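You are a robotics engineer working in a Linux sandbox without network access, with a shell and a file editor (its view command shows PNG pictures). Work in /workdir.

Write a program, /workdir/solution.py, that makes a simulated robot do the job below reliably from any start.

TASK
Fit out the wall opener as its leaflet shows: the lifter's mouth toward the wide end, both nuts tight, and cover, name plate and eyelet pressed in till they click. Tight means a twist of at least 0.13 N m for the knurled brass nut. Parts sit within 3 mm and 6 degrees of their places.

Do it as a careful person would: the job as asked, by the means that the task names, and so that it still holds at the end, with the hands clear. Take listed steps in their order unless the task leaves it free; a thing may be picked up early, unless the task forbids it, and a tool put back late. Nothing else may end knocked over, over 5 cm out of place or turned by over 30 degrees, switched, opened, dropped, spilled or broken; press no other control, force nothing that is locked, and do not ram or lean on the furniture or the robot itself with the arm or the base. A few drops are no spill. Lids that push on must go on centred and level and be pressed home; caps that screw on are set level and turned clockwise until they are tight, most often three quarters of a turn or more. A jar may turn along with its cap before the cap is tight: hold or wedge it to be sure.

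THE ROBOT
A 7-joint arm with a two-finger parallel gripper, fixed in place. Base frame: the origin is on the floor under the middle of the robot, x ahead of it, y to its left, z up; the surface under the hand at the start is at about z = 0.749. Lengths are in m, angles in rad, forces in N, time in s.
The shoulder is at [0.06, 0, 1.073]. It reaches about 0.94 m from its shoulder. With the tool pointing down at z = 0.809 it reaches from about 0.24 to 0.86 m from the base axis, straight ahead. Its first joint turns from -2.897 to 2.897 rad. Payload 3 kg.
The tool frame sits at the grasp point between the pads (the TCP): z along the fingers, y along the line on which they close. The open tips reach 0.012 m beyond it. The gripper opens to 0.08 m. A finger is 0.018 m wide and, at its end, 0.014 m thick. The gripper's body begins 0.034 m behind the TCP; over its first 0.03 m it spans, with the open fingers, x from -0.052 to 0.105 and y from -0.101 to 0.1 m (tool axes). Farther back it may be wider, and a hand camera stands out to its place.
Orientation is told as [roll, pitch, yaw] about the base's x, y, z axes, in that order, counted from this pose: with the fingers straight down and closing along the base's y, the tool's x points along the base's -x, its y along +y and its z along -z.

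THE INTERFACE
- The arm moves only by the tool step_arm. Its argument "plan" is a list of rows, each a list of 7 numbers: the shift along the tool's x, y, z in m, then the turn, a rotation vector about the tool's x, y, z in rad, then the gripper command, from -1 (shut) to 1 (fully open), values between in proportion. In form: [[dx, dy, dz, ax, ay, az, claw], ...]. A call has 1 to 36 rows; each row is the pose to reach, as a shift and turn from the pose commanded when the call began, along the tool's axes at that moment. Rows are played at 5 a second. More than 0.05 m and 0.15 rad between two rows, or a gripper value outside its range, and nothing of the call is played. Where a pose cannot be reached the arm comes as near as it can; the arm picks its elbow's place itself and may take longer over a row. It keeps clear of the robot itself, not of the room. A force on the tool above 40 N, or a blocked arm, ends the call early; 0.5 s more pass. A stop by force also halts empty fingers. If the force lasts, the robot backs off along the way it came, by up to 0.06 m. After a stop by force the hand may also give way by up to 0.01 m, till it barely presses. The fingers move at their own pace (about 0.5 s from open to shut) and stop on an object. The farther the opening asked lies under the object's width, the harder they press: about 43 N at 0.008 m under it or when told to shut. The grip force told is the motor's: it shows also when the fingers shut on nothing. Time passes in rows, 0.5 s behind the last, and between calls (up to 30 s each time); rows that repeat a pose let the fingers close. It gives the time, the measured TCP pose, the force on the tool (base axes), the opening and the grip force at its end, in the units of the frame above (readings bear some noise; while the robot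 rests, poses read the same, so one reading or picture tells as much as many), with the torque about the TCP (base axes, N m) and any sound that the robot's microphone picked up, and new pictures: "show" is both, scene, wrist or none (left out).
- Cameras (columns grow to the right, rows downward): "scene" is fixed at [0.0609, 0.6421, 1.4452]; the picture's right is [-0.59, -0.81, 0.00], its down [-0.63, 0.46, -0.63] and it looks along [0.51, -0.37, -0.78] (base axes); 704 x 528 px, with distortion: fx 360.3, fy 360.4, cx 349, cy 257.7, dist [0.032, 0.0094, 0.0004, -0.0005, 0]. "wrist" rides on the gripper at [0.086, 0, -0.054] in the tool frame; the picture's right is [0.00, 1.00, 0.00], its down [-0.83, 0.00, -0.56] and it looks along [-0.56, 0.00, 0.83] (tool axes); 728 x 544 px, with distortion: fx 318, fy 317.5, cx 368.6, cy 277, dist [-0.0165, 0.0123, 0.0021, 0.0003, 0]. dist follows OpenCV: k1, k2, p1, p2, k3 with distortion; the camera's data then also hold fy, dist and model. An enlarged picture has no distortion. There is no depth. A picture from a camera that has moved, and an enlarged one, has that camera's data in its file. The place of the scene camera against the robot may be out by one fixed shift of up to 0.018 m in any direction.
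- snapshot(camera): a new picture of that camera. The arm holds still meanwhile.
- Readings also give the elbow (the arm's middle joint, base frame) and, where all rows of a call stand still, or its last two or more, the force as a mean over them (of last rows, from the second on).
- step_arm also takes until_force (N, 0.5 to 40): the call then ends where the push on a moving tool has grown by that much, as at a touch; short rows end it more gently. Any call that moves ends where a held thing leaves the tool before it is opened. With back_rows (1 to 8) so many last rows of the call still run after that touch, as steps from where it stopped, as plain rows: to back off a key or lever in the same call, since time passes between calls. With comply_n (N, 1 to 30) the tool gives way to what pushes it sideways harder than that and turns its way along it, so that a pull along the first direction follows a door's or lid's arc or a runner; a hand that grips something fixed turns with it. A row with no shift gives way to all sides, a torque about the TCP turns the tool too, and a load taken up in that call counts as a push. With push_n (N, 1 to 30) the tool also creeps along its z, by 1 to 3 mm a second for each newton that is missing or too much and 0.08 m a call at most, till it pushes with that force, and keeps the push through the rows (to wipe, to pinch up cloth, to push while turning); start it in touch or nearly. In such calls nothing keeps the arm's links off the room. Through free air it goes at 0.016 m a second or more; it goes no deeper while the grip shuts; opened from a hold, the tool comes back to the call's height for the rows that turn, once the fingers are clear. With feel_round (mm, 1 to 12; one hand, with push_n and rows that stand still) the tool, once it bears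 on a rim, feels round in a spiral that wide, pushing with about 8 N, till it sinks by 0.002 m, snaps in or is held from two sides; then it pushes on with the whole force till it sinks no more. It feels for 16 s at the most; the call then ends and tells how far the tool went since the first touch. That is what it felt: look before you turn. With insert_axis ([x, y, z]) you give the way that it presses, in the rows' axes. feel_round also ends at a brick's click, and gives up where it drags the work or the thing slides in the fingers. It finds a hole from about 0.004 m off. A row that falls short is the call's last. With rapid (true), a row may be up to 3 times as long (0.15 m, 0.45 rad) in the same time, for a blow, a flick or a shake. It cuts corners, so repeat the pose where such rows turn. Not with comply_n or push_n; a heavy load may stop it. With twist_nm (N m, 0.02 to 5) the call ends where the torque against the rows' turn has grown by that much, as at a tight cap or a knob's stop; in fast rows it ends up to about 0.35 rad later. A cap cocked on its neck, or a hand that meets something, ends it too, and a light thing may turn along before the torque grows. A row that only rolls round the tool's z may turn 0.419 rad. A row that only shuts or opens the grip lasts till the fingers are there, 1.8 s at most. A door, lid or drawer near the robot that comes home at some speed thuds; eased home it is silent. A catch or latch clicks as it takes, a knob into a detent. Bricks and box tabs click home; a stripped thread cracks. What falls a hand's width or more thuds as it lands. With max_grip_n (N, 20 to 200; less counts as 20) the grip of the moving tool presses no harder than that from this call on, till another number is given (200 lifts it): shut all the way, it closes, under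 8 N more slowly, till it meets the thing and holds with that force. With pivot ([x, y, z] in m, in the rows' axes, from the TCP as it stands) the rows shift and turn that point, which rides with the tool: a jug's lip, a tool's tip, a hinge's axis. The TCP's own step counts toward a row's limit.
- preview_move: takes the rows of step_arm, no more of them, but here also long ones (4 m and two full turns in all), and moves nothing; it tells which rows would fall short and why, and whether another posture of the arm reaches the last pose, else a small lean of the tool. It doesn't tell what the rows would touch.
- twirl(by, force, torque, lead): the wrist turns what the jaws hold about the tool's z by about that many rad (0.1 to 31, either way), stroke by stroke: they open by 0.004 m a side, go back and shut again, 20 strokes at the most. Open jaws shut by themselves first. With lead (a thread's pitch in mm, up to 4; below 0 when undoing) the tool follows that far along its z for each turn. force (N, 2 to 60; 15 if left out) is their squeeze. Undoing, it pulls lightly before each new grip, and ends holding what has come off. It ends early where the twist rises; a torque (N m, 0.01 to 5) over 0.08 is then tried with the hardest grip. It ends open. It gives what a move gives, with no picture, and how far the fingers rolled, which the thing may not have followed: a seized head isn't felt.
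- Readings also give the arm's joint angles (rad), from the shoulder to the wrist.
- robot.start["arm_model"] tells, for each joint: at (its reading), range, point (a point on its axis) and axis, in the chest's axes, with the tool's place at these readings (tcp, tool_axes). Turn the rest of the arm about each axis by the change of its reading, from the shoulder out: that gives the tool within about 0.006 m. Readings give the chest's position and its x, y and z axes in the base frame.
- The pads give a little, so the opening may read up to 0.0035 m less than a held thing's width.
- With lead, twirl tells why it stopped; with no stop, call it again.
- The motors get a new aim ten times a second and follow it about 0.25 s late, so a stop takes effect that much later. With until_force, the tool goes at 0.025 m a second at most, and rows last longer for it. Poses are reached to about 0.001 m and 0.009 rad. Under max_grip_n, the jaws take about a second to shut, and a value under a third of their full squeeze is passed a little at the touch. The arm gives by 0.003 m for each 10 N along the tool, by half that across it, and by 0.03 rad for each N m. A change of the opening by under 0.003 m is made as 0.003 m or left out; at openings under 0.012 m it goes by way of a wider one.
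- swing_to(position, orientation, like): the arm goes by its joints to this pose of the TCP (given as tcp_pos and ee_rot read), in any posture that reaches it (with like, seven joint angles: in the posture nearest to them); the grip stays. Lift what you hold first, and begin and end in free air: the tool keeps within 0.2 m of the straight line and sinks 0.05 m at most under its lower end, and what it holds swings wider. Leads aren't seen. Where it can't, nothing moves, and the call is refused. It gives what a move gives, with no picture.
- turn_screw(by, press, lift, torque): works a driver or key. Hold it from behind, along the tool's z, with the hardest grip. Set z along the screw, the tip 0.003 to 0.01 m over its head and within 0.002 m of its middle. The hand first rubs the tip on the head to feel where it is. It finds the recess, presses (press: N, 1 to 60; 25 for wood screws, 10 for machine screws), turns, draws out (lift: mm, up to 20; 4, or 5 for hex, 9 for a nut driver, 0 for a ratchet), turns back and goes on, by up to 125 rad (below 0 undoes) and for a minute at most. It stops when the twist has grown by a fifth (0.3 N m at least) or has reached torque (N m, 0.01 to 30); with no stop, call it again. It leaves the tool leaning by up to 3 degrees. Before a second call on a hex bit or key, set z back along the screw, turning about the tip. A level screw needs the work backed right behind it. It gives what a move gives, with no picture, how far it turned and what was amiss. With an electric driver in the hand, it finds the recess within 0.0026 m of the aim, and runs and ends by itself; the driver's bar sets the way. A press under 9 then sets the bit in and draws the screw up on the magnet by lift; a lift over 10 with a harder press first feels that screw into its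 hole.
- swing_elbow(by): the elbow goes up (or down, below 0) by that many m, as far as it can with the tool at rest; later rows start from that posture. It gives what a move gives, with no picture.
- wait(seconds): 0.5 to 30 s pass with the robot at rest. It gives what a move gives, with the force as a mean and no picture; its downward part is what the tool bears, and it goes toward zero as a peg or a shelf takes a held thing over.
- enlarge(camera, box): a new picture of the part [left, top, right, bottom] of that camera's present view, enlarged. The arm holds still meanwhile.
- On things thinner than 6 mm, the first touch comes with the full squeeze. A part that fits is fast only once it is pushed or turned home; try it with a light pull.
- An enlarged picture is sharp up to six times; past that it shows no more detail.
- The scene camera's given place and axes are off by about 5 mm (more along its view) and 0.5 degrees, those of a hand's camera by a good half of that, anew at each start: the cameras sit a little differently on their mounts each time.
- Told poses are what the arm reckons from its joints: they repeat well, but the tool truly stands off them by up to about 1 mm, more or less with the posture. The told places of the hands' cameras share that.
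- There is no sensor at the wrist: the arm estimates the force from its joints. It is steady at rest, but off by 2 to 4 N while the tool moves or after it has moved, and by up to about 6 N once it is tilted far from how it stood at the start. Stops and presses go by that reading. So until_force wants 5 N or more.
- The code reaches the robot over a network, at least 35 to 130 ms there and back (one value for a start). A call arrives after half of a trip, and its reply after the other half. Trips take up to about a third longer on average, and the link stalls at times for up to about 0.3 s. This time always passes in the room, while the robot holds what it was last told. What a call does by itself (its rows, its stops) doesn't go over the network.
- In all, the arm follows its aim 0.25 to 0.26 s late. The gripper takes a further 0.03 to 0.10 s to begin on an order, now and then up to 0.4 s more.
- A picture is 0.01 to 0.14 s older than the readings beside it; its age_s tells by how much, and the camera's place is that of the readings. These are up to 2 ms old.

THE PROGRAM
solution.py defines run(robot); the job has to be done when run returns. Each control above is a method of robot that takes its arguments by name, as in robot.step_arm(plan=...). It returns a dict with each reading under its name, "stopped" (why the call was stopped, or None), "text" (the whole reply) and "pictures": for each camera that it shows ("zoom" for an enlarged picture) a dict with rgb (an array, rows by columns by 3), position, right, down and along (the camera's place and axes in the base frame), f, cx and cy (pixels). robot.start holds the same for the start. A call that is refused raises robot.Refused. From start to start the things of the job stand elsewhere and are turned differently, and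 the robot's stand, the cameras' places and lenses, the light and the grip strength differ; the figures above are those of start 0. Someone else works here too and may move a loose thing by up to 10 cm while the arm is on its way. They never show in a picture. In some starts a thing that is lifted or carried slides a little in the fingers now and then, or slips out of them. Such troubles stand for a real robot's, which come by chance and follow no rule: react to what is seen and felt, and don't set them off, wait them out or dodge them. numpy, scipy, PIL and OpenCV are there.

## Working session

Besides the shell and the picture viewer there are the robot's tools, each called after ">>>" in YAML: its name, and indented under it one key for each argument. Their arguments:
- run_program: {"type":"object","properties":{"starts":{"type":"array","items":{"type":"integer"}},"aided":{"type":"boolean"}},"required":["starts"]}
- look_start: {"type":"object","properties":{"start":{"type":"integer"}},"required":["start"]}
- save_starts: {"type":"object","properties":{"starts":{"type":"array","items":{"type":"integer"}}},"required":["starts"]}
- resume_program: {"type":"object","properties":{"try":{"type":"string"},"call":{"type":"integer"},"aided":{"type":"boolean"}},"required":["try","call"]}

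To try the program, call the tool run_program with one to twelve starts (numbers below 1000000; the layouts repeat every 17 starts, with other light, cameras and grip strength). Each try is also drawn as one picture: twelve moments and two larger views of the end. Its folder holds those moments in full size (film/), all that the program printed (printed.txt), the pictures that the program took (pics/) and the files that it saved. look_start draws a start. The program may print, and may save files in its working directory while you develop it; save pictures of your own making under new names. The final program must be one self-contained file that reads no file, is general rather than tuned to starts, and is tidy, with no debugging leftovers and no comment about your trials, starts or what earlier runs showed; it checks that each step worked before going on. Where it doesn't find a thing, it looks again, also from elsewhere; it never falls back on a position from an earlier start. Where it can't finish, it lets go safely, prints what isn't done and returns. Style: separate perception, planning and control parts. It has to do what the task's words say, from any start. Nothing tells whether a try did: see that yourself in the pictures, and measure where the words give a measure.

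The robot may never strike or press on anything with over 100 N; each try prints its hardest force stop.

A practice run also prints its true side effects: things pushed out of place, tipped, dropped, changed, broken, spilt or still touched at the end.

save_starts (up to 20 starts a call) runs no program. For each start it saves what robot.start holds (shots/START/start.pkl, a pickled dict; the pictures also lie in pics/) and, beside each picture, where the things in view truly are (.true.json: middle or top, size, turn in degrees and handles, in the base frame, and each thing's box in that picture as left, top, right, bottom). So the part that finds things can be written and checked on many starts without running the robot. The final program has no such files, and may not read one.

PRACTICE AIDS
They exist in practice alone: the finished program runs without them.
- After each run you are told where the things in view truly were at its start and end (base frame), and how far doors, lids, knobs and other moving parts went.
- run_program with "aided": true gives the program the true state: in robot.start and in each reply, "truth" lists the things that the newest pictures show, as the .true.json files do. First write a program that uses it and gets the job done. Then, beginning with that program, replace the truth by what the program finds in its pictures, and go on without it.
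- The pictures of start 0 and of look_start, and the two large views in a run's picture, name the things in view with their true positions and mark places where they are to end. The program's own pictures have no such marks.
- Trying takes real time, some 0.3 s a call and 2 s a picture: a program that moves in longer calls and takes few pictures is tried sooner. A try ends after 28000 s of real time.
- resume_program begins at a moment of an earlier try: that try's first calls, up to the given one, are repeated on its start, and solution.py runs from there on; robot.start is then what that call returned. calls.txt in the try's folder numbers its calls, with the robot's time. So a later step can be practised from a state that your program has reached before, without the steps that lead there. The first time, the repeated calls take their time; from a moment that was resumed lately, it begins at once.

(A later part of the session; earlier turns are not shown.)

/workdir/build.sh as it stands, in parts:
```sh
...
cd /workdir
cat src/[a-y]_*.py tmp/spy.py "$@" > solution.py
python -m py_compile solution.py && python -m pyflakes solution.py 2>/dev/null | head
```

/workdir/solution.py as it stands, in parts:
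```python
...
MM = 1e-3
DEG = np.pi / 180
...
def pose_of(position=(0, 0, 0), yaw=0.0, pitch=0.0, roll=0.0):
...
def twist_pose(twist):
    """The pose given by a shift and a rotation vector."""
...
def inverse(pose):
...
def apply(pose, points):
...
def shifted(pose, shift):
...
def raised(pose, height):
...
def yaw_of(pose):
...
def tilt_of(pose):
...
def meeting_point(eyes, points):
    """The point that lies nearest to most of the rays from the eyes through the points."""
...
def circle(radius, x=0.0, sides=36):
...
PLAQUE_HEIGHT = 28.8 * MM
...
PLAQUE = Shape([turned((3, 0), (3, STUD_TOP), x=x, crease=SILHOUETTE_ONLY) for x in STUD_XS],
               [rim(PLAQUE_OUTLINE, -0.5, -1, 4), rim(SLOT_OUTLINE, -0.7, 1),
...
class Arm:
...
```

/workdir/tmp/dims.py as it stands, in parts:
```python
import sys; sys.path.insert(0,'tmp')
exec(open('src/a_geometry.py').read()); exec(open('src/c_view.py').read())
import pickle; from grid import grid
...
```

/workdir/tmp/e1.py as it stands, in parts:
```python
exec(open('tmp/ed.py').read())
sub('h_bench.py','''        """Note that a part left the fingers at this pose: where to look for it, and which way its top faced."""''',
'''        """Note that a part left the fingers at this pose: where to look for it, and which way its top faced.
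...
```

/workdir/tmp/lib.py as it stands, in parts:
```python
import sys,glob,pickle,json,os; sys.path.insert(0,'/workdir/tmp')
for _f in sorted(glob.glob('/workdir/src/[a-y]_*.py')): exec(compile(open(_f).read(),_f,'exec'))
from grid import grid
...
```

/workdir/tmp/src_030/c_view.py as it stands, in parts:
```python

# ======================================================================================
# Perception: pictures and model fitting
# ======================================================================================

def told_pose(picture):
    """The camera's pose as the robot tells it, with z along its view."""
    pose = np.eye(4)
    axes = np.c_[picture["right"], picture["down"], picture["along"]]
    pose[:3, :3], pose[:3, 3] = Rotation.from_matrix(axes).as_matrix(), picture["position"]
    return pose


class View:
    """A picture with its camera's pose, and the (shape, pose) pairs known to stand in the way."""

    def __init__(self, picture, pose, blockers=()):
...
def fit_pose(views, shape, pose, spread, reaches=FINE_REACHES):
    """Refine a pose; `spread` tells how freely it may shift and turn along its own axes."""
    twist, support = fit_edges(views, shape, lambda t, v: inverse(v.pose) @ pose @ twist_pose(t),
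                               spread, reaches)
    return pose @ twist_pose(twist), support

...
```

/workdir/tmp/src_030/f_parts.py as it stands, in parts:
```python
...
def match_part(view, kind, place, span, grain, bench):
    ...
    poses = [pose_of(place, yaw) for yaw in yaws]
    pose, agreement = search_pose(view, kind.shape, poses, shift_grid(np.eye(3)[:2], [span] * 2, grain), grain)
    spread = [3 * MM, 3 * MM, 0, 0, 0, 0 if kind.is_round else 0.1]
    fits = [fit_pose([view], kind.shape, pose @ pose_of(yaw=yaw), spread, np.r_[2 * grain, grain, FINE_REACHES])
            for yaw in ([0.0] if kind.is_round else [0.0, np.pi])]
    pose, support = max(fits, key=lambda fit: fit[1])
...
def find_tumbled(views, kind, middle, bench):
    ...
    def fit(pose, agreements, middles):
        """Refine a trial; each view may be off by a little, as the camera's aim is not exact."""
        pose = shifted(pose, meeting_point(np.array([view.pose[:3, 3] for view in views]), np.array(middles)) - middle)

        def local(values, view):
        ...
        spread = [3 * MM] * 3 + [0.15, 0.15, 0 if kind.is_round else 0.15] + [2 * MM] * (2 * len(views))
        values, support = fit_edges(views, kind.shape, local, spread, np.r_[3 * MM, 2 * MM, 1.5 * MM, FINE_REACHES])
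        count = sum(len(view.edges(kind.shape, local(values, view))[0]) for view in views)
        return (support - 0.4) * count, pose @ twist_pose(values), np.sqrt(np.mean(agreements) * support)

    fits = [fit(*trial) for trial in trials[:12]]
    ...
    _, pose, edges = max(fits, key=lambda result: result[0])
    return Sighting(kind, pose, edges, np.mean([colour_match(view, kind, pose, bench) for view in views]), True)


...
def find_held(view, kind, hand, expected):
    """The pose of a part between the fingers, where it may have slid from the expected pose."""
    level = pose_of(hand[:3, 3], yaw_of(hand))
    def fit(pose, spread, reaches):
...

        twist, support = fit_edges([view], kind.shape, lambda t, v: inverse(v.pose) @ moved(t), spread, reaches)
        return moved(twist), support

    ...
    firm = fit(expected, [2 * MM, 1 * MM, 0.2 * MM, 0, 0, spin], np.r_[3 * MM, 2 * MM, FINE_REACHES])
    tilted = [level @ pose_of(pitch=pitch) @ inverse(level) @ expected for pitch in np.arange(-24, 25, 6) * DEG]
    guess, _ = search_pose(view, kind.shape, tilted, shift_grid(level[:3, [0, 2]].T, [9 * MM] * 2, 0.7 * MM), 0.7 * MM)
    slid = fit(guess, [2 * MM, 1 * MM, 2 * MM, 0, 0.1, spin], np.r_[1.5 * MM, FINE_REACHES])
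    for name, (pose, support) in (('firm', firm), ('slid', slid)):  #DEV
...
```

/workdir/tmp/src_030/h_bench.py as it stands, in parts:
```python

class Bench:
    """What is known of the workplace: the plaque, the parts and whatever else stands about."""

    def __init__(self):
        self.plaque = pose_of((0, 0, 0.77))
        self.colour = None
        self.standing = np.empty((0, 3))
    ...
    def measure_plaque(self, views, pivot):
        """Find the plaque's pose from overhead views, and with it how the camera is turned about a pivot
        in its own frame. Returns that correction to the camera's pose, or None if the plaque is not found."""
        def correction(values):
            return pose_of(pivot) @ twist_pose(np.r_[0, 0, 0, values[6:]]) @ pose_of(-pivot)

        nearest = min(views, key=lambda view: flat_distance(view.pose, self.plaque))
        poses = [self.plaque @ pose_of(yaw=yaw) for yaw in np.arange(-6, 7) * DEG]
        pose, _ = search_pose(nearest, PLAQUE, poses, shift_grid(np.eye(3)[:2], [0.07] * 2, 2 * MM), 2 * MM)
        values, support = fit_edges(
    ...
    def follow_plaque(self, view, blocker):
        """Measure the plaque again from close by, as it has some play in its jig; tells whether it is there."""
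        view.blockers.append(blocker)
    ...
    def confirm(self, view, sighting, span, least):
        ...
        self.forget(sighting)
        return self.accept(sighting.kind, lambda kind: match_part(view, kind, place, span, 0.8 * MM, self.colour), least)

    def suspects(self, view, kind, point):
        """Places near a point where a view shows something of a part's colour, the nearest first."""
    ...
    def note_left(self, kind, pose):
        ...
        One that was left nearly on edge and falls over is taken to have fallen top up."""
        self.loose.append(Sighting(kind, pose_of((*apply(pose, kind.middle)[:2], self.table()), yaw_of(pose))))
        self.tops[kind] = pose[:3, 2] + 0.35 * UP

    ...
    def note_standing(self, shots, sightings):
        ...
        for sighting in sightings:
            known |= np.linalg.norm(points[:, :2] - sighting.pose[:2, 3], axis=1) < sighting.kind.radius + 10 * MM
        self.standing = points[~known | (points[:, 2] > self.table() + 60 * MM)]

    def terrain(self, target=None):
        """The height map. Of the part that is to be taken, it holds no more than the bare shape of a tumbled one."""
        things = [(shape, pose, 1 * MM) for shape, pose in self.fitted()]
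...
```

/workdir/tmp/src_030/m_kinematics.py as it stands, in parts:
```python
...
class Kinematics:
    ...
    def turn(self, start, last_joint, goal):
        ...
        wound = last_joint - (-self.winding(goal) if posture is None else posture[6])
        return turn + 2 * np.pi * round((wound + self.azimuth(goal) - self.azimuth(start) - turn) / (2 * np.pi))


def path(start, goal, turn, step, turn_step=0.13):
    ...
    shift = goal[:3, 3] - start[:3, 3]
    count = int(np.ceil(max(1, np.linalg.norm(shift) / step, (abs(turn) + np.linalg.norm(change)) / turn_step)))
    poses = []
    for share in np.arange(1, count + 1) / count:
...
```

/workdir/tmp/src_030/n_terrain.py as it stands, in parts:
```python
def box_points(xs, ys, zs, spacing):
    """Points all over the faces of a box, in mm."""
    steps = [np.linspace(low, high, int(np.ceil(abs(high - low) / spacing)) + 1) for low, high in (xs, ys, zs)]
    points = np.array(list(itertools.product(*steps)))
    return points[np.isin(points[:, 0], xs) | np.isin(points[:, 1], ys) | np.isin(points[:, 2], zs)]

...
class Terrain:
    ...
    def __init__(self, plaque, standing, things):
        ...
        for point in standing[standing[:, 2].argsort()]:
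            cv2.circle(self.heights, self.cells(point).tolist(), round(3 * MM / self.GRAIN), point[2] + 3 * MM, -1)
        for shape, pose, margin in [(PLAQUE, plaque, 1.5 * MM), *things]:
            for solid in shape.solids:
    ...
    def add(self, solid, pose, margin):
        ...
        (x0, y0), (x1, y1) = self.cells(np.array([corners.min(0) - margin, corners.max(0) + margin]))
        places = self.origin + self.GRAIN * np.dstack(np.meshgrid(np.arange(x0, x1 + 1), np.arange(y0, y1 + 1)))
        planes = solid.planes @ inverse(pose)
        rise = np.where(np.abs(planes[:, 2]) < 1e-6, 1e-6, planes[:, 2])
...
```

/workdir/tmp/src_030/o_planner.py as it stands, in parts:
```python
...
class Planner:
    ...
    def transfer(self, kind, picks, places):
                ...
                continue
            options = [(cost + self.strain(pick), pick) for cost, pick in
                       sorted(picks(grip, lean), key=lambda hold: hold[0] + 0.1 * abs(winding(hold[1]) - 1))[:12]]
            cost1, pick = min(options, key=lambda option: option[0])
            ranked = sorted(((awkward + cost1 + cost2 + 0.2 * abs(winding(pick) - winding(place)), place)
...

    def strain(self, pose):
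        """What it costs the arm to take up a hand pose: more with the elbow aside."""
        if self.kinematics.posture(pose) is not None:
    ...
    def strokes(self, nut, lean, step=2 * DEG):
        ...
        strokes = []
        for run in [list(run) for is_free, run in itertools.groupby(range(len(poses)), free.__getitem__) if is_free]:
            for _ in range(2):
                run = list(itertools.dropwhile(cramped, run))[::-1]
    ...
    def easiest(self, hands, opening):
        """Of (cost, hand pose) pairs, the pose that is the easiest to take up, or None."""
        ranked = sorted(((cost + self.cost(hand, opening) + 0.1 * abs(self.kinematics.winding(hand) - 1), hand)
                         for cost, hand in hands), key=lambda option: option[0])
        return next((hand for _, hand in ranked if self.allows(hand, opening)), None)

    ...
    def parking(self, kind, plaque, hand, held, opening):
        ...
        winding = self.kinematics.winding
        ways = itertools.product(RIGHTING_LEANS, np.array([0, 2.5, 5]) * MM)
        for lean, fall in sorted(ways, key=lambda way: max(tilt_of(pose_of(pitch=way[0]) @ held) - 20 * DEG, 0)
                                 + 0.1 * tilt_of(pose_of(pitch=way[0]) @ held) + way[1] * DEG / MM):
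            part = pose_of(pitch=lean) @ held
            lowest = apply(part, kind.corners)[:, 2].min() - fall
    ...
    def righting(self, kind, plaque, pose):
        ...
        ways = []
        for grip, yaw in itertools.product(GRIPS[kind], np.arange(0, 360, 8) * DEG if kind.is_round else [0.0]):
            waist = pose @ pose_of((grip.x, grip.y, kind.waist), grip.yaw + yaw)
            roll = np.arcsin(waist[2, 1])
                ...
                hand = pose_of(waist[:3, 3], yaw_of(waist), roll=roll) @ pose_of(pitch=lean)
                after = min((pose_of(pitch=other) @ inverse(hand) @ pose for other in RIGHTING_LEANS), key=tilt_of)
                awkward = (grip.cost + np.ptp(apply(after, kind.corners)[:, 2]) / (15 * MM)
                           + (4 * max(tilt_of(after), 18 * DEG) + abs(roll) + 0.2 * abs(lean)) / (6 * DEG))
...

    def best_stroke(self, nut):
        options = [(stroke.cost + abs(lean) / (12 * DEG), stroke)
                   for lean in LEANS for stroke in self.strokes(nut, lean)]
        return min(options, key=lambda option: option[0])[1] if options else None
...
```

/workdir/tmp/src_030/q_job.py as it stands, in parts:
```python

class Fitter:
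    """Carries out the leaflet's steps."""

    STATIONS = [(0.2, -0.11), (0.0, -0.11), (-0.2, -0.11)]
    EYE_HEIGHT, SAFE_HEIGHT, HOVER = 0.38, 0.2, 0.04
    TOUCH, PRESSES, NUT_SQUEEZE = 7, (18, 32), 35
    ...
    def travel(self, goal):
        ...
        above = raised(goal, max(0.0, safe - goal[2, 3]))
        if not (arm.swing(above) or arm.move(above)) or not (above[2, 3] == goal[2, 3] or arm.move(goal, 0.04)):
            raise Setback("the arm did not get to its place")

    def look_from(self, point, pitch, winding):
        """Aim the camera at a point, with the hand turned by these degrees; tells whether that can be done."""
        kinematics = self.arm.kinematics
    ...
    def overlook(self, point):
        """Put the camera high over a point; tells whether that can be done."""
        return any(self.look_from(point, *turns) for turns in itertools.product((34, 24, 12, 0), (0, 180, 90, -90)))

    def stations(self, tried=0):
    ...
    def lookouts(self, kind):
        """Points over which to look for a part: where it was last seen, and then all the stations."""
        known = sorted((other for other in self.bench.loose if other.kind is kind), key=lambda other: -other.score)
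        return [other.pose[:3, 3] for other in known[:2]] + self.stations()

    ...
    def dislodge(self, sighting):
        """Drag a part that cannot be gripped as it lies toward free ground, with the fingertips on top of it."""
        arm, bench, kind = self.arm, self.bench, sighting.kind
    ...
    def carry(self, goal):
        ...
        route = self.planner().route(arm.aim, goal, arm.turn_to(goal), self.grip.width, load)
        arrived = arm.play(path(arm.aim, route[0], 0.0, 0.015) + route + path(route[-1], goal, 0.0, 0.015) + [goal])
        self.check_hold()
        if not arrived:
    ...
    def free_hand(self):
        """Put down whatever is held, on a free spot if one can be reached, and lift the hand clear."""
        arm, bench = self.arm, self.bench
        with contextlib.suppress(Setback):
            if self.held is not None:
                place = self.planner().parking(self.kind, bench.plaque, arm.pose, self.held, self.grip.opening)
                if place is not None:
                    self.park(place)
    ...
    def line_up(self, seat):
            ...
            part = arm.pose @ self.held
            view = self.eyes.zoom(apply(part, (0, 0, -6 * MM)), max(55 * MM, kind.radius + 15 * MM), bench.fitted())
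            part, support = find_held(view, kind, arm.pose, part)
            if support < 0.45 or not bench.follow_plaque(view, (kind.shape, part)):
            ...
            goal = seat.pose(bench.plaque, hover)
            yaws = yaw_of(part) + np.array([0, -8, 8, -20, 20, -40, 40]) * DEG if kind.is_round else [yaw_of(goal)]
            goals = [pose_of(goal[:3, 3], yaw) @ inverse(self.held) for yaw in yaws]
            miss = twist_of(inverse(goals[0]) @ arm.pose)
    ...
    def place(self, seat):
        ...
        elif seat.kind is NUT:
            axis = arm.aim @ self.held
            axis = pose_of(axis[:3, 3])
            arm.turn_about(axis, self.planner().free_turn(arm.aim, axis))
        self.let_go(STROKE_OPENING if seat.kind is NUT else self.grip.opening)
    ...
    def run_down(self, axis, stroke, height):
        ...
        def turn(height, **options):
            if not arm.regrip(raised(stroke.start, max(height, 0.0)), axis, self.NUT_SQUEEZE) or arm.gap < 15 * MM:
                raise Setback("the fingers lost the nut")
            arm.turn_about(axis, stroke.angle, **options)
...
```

```bash
cd /workdir && cat > tmp/tidy1.py <<'EOF'
exec(open('tmp/ed.py').read())
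# ---- f_parts
sub('f_parts.py','''    pose, agreement = search_pose(view, kind.shape, poses, shift_grid(np.eye(3)[:2], [span] * 2, grain), grain)
    spread = [3 * MM, 3 * MM, 0, 0, 0, 0 if kind.is_round else 0.1]
    fits = [fit_pose([view], kind.shape, pose @ pose_of(yaw=yaw), spread, np.r_[2 * grain, grain, FINE_REACHES])
''','''    shifts = shift_grid(np.eye(3)[:2], [span] * 2, grain)
    pose, agreement = search_pose(view, kind.shape, poses, shifts, grain)
    spread = [3 * MM, 3 * MM, 0, 0, 0, 0 if kind.is_round else 0.1]
    reaches = np.r_[2 * grain, grain, FINE_REACHES]
    fits = [fit_pose([view], kind.shape, pose @ pose_of(yaw=yaw), spread, reaches)
''')
sub('f_parts.py','''        pose = shifted(pose, meeting_point(np.array([view.pose[:3, 3] for view in views]), np.array(middles)) - middle)
''','''        eyes = np.array([view.pose[:3, 3] for view in views])
        pose = shifted(pose, meeting_point(eyes, np.array(middles)) - middle)
''')
sub('f_parts.py','''        values, support = fit_edges(views, kind.shape, local, spread, np.r_[3 * MM, 2 * MM, 1.5 * MM, FINE_REACHES])
''','''        reaches = np.r_[3 * MM, 2 * MM, 1.5 * MM, FINE_REACHES]
        values, support = fit_edges(views, kind.shape, local, spread, reaches)
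''')
sub('f_parts.py','''    return Sighting(kind, pose, edges, np.mean([colour_match(view, kind, pose, bench) for view in views]), True)
''','''    colour = np.mean([colour_match(view, kind, pose, bench) for view in views])
    return Sighting(kind, pose, edges, colour, tumbled=True)
''')
sub('f_parts.py','''        twist, support = fit_edges([view], kind.shape, lambda t, v: inverse(v.pose) @ moved(t), spread, reaches)
''','''        twist, support = fit_edges([view], kind.shape, lambda twist, view: inverse(view.pose) @ moved(twist),
                                   spread, reaches)
''')
sub('f_parts.py','''    tilted = [level @ pose_of(pitch=pitch) @ inverse(level) @ expected for pitch in np.arange(-24, 25, 6) * DEG]
    guess, _ = search_pose(view, kind.shape, tilted, shift_grid(level[:3, [0, 2]].T, [9 * MM] * 2, 0.7 * MM), 0.7 * MM)
''','''    tilted = [level @ pose_of(pitch=pitch * DEG) @ inverse(level) @ expected for pitch in range(-24, 25, 6)]
    shifts = shift_grid(level[:3, [0, 2]].T, [9 * MM] * 2, 0.7 * MM)
    guess, _ = search_pose(view, kind.shape, tilted, shifts, 0.7 * MM)
''')
sub('f_parts.py','''    """The pose of a part between the fingers, where it may have slid from the expected pose."""''',
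'''    """The pose of a part between the fingers, where it may have slid from the expected pose,
    and the share of its edges that agree."""''')
sub('c_view.py','''    twist, support = fit_edges(views, shape, lambda t, v: inverse(v.pose) @ pose @ twist_pose(t),
                               spread, reaches)
''','''    twist, support = fit_edges(
        views, shape, lambda twist, view: inverse(view.pose) @ pose @ twist_pose(twist), spread, reaches)
''')
# ---- h_bench
sub('h_bench.py','''        self.plaque = pose_of((0, 0, 0.77))
''','''        self.plaque = pose_of((0, 0, ROUGH_BENCH_HEIGHT + PLAQUE_HEIGHT))
''')
sub('h_bench.py','''

class Bench:
    """What is known of the workplace: the plaque, the parts and whatever else stands about."""
''','''

# ======================================================================================
# Perception: what is known of the workplace
# ======================================================================================

ROUGH_BENCH_HEIGHT = 0.741


class Bench:
    """The plaque, the parts and whatever else stands about.

    `loose` are sightings of parts and `doubtful` poor ones; `seated` are the seats that are done;
    `standing` are points on other things; `tops` tells which way a part's top faced when it was left."""
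''')
sub('h_bench.py','''        """Find the plaque's pose from overhead views, and with it how the camera is turned about a pivot
        in its own frame. Returns that correction to the camera's pose, or None if the plaque is not found."""
        def correction(values):
            return pose_of(pivot) @ twist_pose(np.r_[0, 0, 0, values[6:]]) @ pose_of(-pivot)
''','''        """Find the plaque's pose from overhead views, and with it how the camera is turned about a pivot
        in its own frame. Returns that correction to the camera's pose, or None without a plaque."""
        def correction(values):
            return pose_of(pivot) @ twist_pose(np.r_[0, 0, 0, values[6:]]) @ pose_of(-pivot)

        def local(values, view):
            return inverse(view.pose @ correction(values)) @ pose @ twist_pose(values)
''')
sub('h_bench.py','''        values, support = fit_edges(
            views, PLAQUE, lambda values, view: inverse(view.pose @ correction(values)) @ pose @ twist_pose(values),
            [5 * MM] * 3 + [0, 0, 0.03] + [AIM_ERROR] * 3, np.array([6, 4, 3, 2, 1.5, 1.2, 1]) * MM)
''','''        values, support = fit_edges(views, PLAQUE, local, [5 * MM] * 3 + [0, 0, 0.03] + [AIM_ERROR] * 3,
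                                    np.array([6, 4, 3, 2, 1.5, 1.2, 1]) * MM)
''')
sub('h_bench.py','''"""Measure the plaque again from close by, as it has some play in its jig; tells whether it is there."""''',
'''"""Measure the plaque from close by, as it has play in its jig; tells whether it is there."""''')
sub('h_bench.py','''        return self.accept(sighting.kind, lambda kind: match_part(view, kind, place, span, 0.8 * MM, self.colour), least)
''','''        return self.accept(sighting.kind,
                           lambda kind: match_part(view, kind, place, span, 0.8 * MM, self.colour), least)
''')
sub('h_bench.py','''        self.loose.append(Sighting(kind, pose_of((*apply(pose, kind.middle)[:2], self.table()), yaw_of(pose))))
''','''        x, y, _ = apply(pose, kind.middle)
        self.loose.append(Sighting(kind, pose_of((x, y, self.table()), yaw_of(pose))))
''')
sub('h_bench.py','''            known |= np.linalg.norm(points[:, :2] - sighting.pose[:2, 3], axis=1) < sighting.kind.radius + 10 * MM
''','''            offsets = points[:, :2] - sighting.pose[:2, 3]
            known |= np.linalg.norm(offsets, axis=1) < sighting.kind.radius + 10 * MM
''')
sub('h_bench.py','''"""The height map. Of the part that is to be taken, it holds no more than the bare shape of a tumbled one."""''',
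'''"""The height map. The part that is to be taken is left out, or has no margin if it is tumbled."""''')
# ---- kinematics / terrain
sub('m_kinematics.py','''        return turn + 2 * np.pi * round((wound + self.azimuth(goal) - self.azimuth(start) - turn) / (2 * np.pi))
''','''        allowed = wound + self.azimuth(goal) - self.azimuth(start)
        return turn + 2 * np.pi * round((allowed - turn) / (2 * np.pi))
''')
sub('m_kinematics.py','''    count = int(np.ceil(max(1, np.linalg.norm(shift) / step, (abs(turn) + np.linalg.norm(change)) / turn_step)))
''','''    angle = abs(turn) + np.linalg.norm(change)
    count = int(np.ceil(max(1, np.linalg.norm(shift) / step, angle / turn_step)))
''')
sub('n_terrain.py','''    steps = [np.linspace(low, high, int(np.ceil(abs(high - low) / spacing)) + 1) for low, high in (xs, ys, zs)]
''','''    steps = [np.linspace(low, high, int(np.ceil(abs(high - low) / spacing)) + 1)
             for low, high in (xs, ys, zs)]
''')
sub('n_terrain.py','''            cv2.circle(self.heights, self.cells(point).tolist(), round(3 * MM / self.GRAIN), point[2] + 3 * MM, -1)
''','''            cell = self.cells(point).tolist()
            cv2.circle(self.heights, cell, round(3 * MM / self.GRAIN), point[2] + 3 * MM, -1)
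''')
sub('n_terrain.py','''        places = self.origin + self.GRAIN * np.dstack(np.meshgrid(np.arange(x0, x1 + 1), np.arange(y0, y1 + 1)))
''','''        places = self.origin + self.GRAIN * np.dstack(np.meshgrid(range(x0, x1 + 1), range(y0, y1 + 1)))
''')
# ---- planner
sub('o_planner.py','''            options = [(cost + self.strain(pick), pick) for cost, pick in
                       sorted(picks(grip, lean), key=lambda hold: hold[0] + 0.1 * abs(winding(hold[1]) - 1))[:12]]
''','''            holds = sorted(picks(grip, lean), key=lambda hold: hold[0] + self.wound_up(hold[1]))
            options = [(cost + self.strain(pick), pick) for cost, pick in holds[:12]]
''')
sub('o_planner.py','''    def strain(self, pose):
''','''    def wound_up(self, pose):
        """A small cost for a hand that is turned far from its easiest way."""
        return 0.1 * abs(self.kinematics.winding(pose) - 1)

    def strain(self, pose):
''')
sub('o_planner.py','''        for run in [list(run) for is_free, run in itertools.groupby(range(len(poses)), free.__getitem__) if is_free]:
''','''        runs = itertools.groupby(range(len(poses)), lambda k: free[k])
        for run in [list(run) for is_free, run in runs if is_free]:
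''')
sub('o_planner.py','''        ranked = sorted(((cost + self.cost(hand, opening) + 0.1 * abs(self.kinematics.winding(hand) - 1), hand)
                         for cost, hand in hands), key=lambda option: option[0])
''','''        ranked = sorted(((cost + self.cost(hand, opening) + self.wound_up(hand), hand)
                         for cost, hand in hands), key=lambda option: option[0])
''')
sub('o_planner.py','''        ways = itertools.product(RIGHTING_LEANS, np.array([0, 2.5, 5]) * MM)
        for lean, fall in sorted(ways, key=lambda way: max(tilt_of(pose_of(pitch=way[0]) @ held) - 20 * DEG, 0)
                                 + 0.1 * tilt_of(pose_of(pitch=way[0]) @ held) + way[1] * DEG / MM):
''','''
        def risk(way):
            lean, fall = way
            tilt = tilt_of(pose_of(pitch=lean) @ held)
            return max(tilt - 20 * DEG, 0) + 0.1 * tilt + fall * DEG / MM

        for lean, fall in sorted(itertools.product(RIGHTING_LEANS, np.array([0, 2.5, 5]) * MM), key=risk):
''')
sub('o_planner.py','''        for grip, yaw in itertools.product(GRIPS[kind], np.arange(0, 360, 8) * DEG if kind.is_round else [0.0]):
''','''        yaws = np.arange(0, 360, 8) * DEG if kind.is_round else [0.0]
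        for grip, yaw in itertools.product(GRIPS[kind], yaws):
''')
sub('o_planner.py','''                after = min((pose_of(pitch=other) @ inverse(hand) @ pose for other in RIGHTING_LEANS), key=tilt_of)
''','''                held = inverse(hand) @ pose
                after = min((pose_of(pitch=other) @ held for other in RIGHTING_LEANS), key=tilt_of)
''')
sub('o_planner.py','''    def best_stroke(self, nut):
''','''    def best_stroke(self, nut):
        """The easiest stroke about a nut at this pose, or None."""
''')
# ---- job
sub('q_job.py','''        if not (arm.swing(above) or arm.move(above)) or not (above[2, 3] == goal[2, 3] or arm.move(goal, 0.04)):
''','''        arrived = arm.swing(above) or arm.move(above)
        if not arrived or (goal[2, 3] < safe and not arm.move(goal, 0.04)):
''')
sub('q_job.py','''"""Aim the camera at a point, with the hand turned by these degrees; tells whether that can be done."""''',
'''"""Aim the camera at a point, with the hand turned by these degrees; tells whether it can."""''')
sub('q_job.py','''        """Put the camera high over a point; tells whether that can be done."""
        return any(self.look_from(point, *turns) for turns in itertools.product((34, 24, 12, 0), (0, 180, 90, -90)))
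''','''        """Put the camera high over a point; tells whether it can."""
        return any(self.look_from(point, pitch, winding)
                   for pitch in (34, 24, 12, 0) for winding in (0, 180, 90, -90))
''')
sub('q_job.py','''        known = sorted((other for other in self.bench.loose if other.kind is kind), key=lambda other: -other.score)
''','''        known = [other for other in self.bench.loose if other.kind is kind]
        known.sort(key=lambda other: -other.score)
''')
sub('q_job.py','''"""Drag a part that cannot be gripped as it lies toward free ground, with the fingertips on top of it."""''',
'''"""Drag a part that cannot be gripped as it lies toward free ground, with the fingertips on it."""''')
sub('q_job.py','''        arrived = arm.play(path(arm.aim, route[0], 0.0, 0.015) + route + path(route[-1], goal, 0.0, 0.015) + [goal])
''','''        up, down = path(arm.aim, route[0], 0.0, 0.015), path(route[-1], goal, 0.0, 0.015)
        arrived = arm.play(up + route + down + [goal])
''')
sub('q_job.py','''        arm, bench = self.arm, self.bench
        with contextlib.suppress(Setback):
            if self.held is not None:
                place = self.planner().parking(self.kind, bench.plaque, arm.pose, self.held, self.grip.opening)
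''','''        arm, plaque = self.arm, self.bench.plaque
        with contextlib.suppress(Setback):
            if self.held is not None:
                place = self.planner().parking(self.kind, plaque, arm.pose, self.held, self.grip.opening)
''')
sub('q_job.py','''            view = self.eyes.zoom(apply(part, (0, 0, -6 * MM)), max(55 * MM, kind.radius + 15 * MM), bench.fitted())
''','''            radius = max(55 * MM, kind.radius + 15 * MM)
            view = self.eyes.zoom(apply(part, (0, 0, -6 * MM)), radius, bench.fitted())
''')
sub('q_job.py','''            yaws = yaw_of(part) + np.array([0, -8, 8, -20, 20, -40, 40]) * DEG if kind.is_round else [yaw_of(goal)]
''','''            spins = np.array([0, -8, 8, -20, 20, -40, 40]) * DEG
            yaws = yaw_of(part) + spins if kind.is_round else [yaw_of(goal)]
''')
sub('q_job.py','''            if not arm.regrip(raised(stroke.start, max(height, 0.0)), axis, self.NUT_SQUEEZE) or arm.gap < 15 * MM:
''','''            start = raised(stroke.start, max(height, 0.0))
            if not arm.regrip(start, axis, self.NUT_SQUEEZE) or arm.gap < 15 * MM:
''')
sub('q_job.py','''            axis = arm.aim @ self.held
            axis = pose_of(axis[:3, 3])
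''','''            axis = pose_of((arm.aim @ self.held)[:3, 3])
''')
sub('q_job.py','''

class Fitter:
    """Carries out the leaflet's steps."""
''','''

# ======================================================================================
# The job
# ======================================================================================

class Fitter:
    """Carries out the leaflet's steps.

    `kind`, `grip` and `held` tell what is in the fingers, how, and its pose in the hand's frame;
    `upset` are the kinds of parts that may no longer stand upright."""
''')
EOF
python tmp/tidy1.py && cat > final.sh <<'EOF'
#!/bin/bash
cd /workdir
python - <<'PY'
import glob,re
doc=open('tmp/docstring.txt').read()
body=''.join(open(f).read() for f in sorted(glob.glob('src/[a-y]_*.py')))
body=''.join(l for l in body.splitlines(True) if '#DEV' not in l)
body=re.sub(r'\n+(# =+\n# )',r'\n\n\n\1',body)
body=re.sub(r'\n{4,}','\n\n\n',body)
body=re.sub(r'([^\n=])\n\n?(?=(def|class|@)[^\n]*\n)',lambda m:m.group(0) if m.string[m.string.rfind('\n',0,m.start()+1)+1]=='@' else m.group(1)+'\n\n\n',body)
open('solution.py','w').write(doc+body.rstrip('\n')+'\n')
PY
python -m py_compile solution.py && awk 'length>110 {print FILENAME": "FNR": "length}' solution.py; wc solution.py; md5sum solution.py
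EOF
chmod +x final.sh
cat > tmp/docstring.txt <<'EOF'
"""Fits out the wall opener in the leaflet's order: magnet, cover, name plate, eyelet, lifter, two nuts.

Perception fits edge models of the plaque and the parts to the cameras' pictures. Planning chooses grips,
leans and routes against a height map and the arm's reach. Control moves the hand, seats parts by touch,
listens for their clicks and turns the nuts till the twist rises. Each step is checked, and after a
setback the part is looked for again, stood upright if need be, and the step is repeated.
"""

EOF
./final.sh; grep -n 'log(\|keep(' solution.py; grep -n -B3 -A3 '^# ====' solution.py | head -120
```

```text
  2129  12440 103573 solution.py
4daa18fec9d4c202fd562eed2c5d6883  solution.py
413:    levels = cv2.GaussianBlur(np.log(image.astype(np.float32) + 20), (0, 0), sigma)
555:        levels = np.log(image.astype(np.float32) + 20)
625:    ratio = np.log(rgb.astype(np.float32) + 8) - np.log(bench + 8).astype(np.float32)
22-UP = np.array([0.0, 0.0, 1.0])
23-
24-
25:# ======================================================================================
26-# Geometry: poses are 4 x 4 matrices
27:# ======================================================================================
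28-
29-def pose_of(position=(0, 0, 0), yaw=0.0, pitch=0.0, roll=0.0):
30-    pose = np.eye(4)
--
195-    return Solid(np.array(list(itertools.product(xs, ys, zs)), float))
196-
197-
198:# ======================================================================================
199-# Models of the kit and the hand (mm). A part's origin is the middle of its underside.
200-# The plaque's origin lies in its top face, with x toward the wide end.
201:# ======================================================================================
202-
203-def inset(outline, width):
204-    edges = unit(np.roll(outline, -1, 0) - outline)
--
337-                              ([(9, 47.5, 5.5), (9, 41, 5.5)], 1))])
338-
339-
340:# ======================================================================================
341-# Perception: pictures and model fitting
342:# ======================================================================================
343-
344-def told_pose(picture):
345-    """The camera's pose as the robot tells it, with z along its view."""
--
590-    return points[cKDTree(points).query_ball_point(points, 8 * MM, return_length=True) >= 25]
591-
592-
593:# ======================================================================================
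594-# Perception: finding the parts
595:# ======================================================================================
596-
597-LIKELY = 0.36
598-
--
861-        return self.mount_support > 0.85
862-
863-
864:# ======================================================================================
865-# Perception: what is known of the workplace
866:# ======================================================================================
867-
868-ROUGH_BENCH_HEIGHT = 0.741
869-
--
1031-        return Terrain(self.plaque, standing, things)
1032-
1033-
1034:# ======================================================================================
1035-# Planning
1036:# ======================================================================================
1037-
1038-# Hand poses have their origin at the TCP, z up along the fingers and the camera on the -x side.
1039-TOOL_IN_HAND = np.diag([-1.0, 1.0, -1.0, 1.0])
--
1535-        return min(options, key=lambda option: option[0])[1]
1536-
1537-
1538:# ======================================================================================
1539-# Control
1540:# ======================================================================================
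1541-
1542-class Setback(Exception):
1543-    """A step did not work as planned, and may be tried again."""
--
1653-        return not self.stopped
1654-
1655-
1656:# ======================================================================================
1657-# The job
1658:# ======================================================================================
1659-
1660-class Fitter:
1661-    """Carries out the leaflet's steps.
```

```bash
cd /workdir && cat > tmp/unused.py <<'EOF'
import ast,re,collections
s=open('/workdir/solution.py').read(); t=ast.parse(s)
defs=set()
for n in ast.walk(t):
    if isinstance(n,(ast.FunctionDef,ast.ClassDef)): defs.add(n.name)
    if isinstance(n,ast.Name) and isinstance(n.ctx,ast.Store): defs.add(n.id)
    if isinstance(n,ast.Attribute) and isinstance(n.ctx,ast.Store): defs.add(n.attr)
    if isinstance(n,ast.alias): defs.add(n.asname or n.name)
used={n.id for n in ast.walk(t) if isinstance(n,ast.Name) and isinstance(n.ctx,ast.Load)}|{n.attr for n in ast.walk(t) if isinstance(n,ast.Attribute) and isinstance(n.ctx,ast.Load)}
print('unused',sorted(defs-used))
import builtins
allnames=defs|set(dir(builtins))|{a.arg for n in ast.walk(t) if isinstance(n,ast.arguments) for a in n.args+n.kwonlyargs+[x for x in (n.vararg,n.kwarg) if x]}|{n.name for n in ast.walk(t) if isinstance(n,ast.ExceptHandler)}
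print('undefined',sorted({n.id for n in ast.walk(t) if isinstance(n,ast.Name)}-allnames))
for f in ast.walk(t):
    if isinstance(f,ast.FunctionDef):
        st={n.id for n in ast.walk(f) if isinstance(n,ast.Name) and isinstance(n.ctx,ast.Store)}|{a.arg for a in f.args.args}
        ld={n.id for n in ast.walk(f) if isinstance(n,ast.Name) and isinstance(n.ctx,ast.Load)}
        u=st-ld-{'_','self'}
        if u: print(f.name,u)
EOF
python tmp/unused.py
```

```text
unused ['_', '__init__', '__post_init__']
undefined []
```

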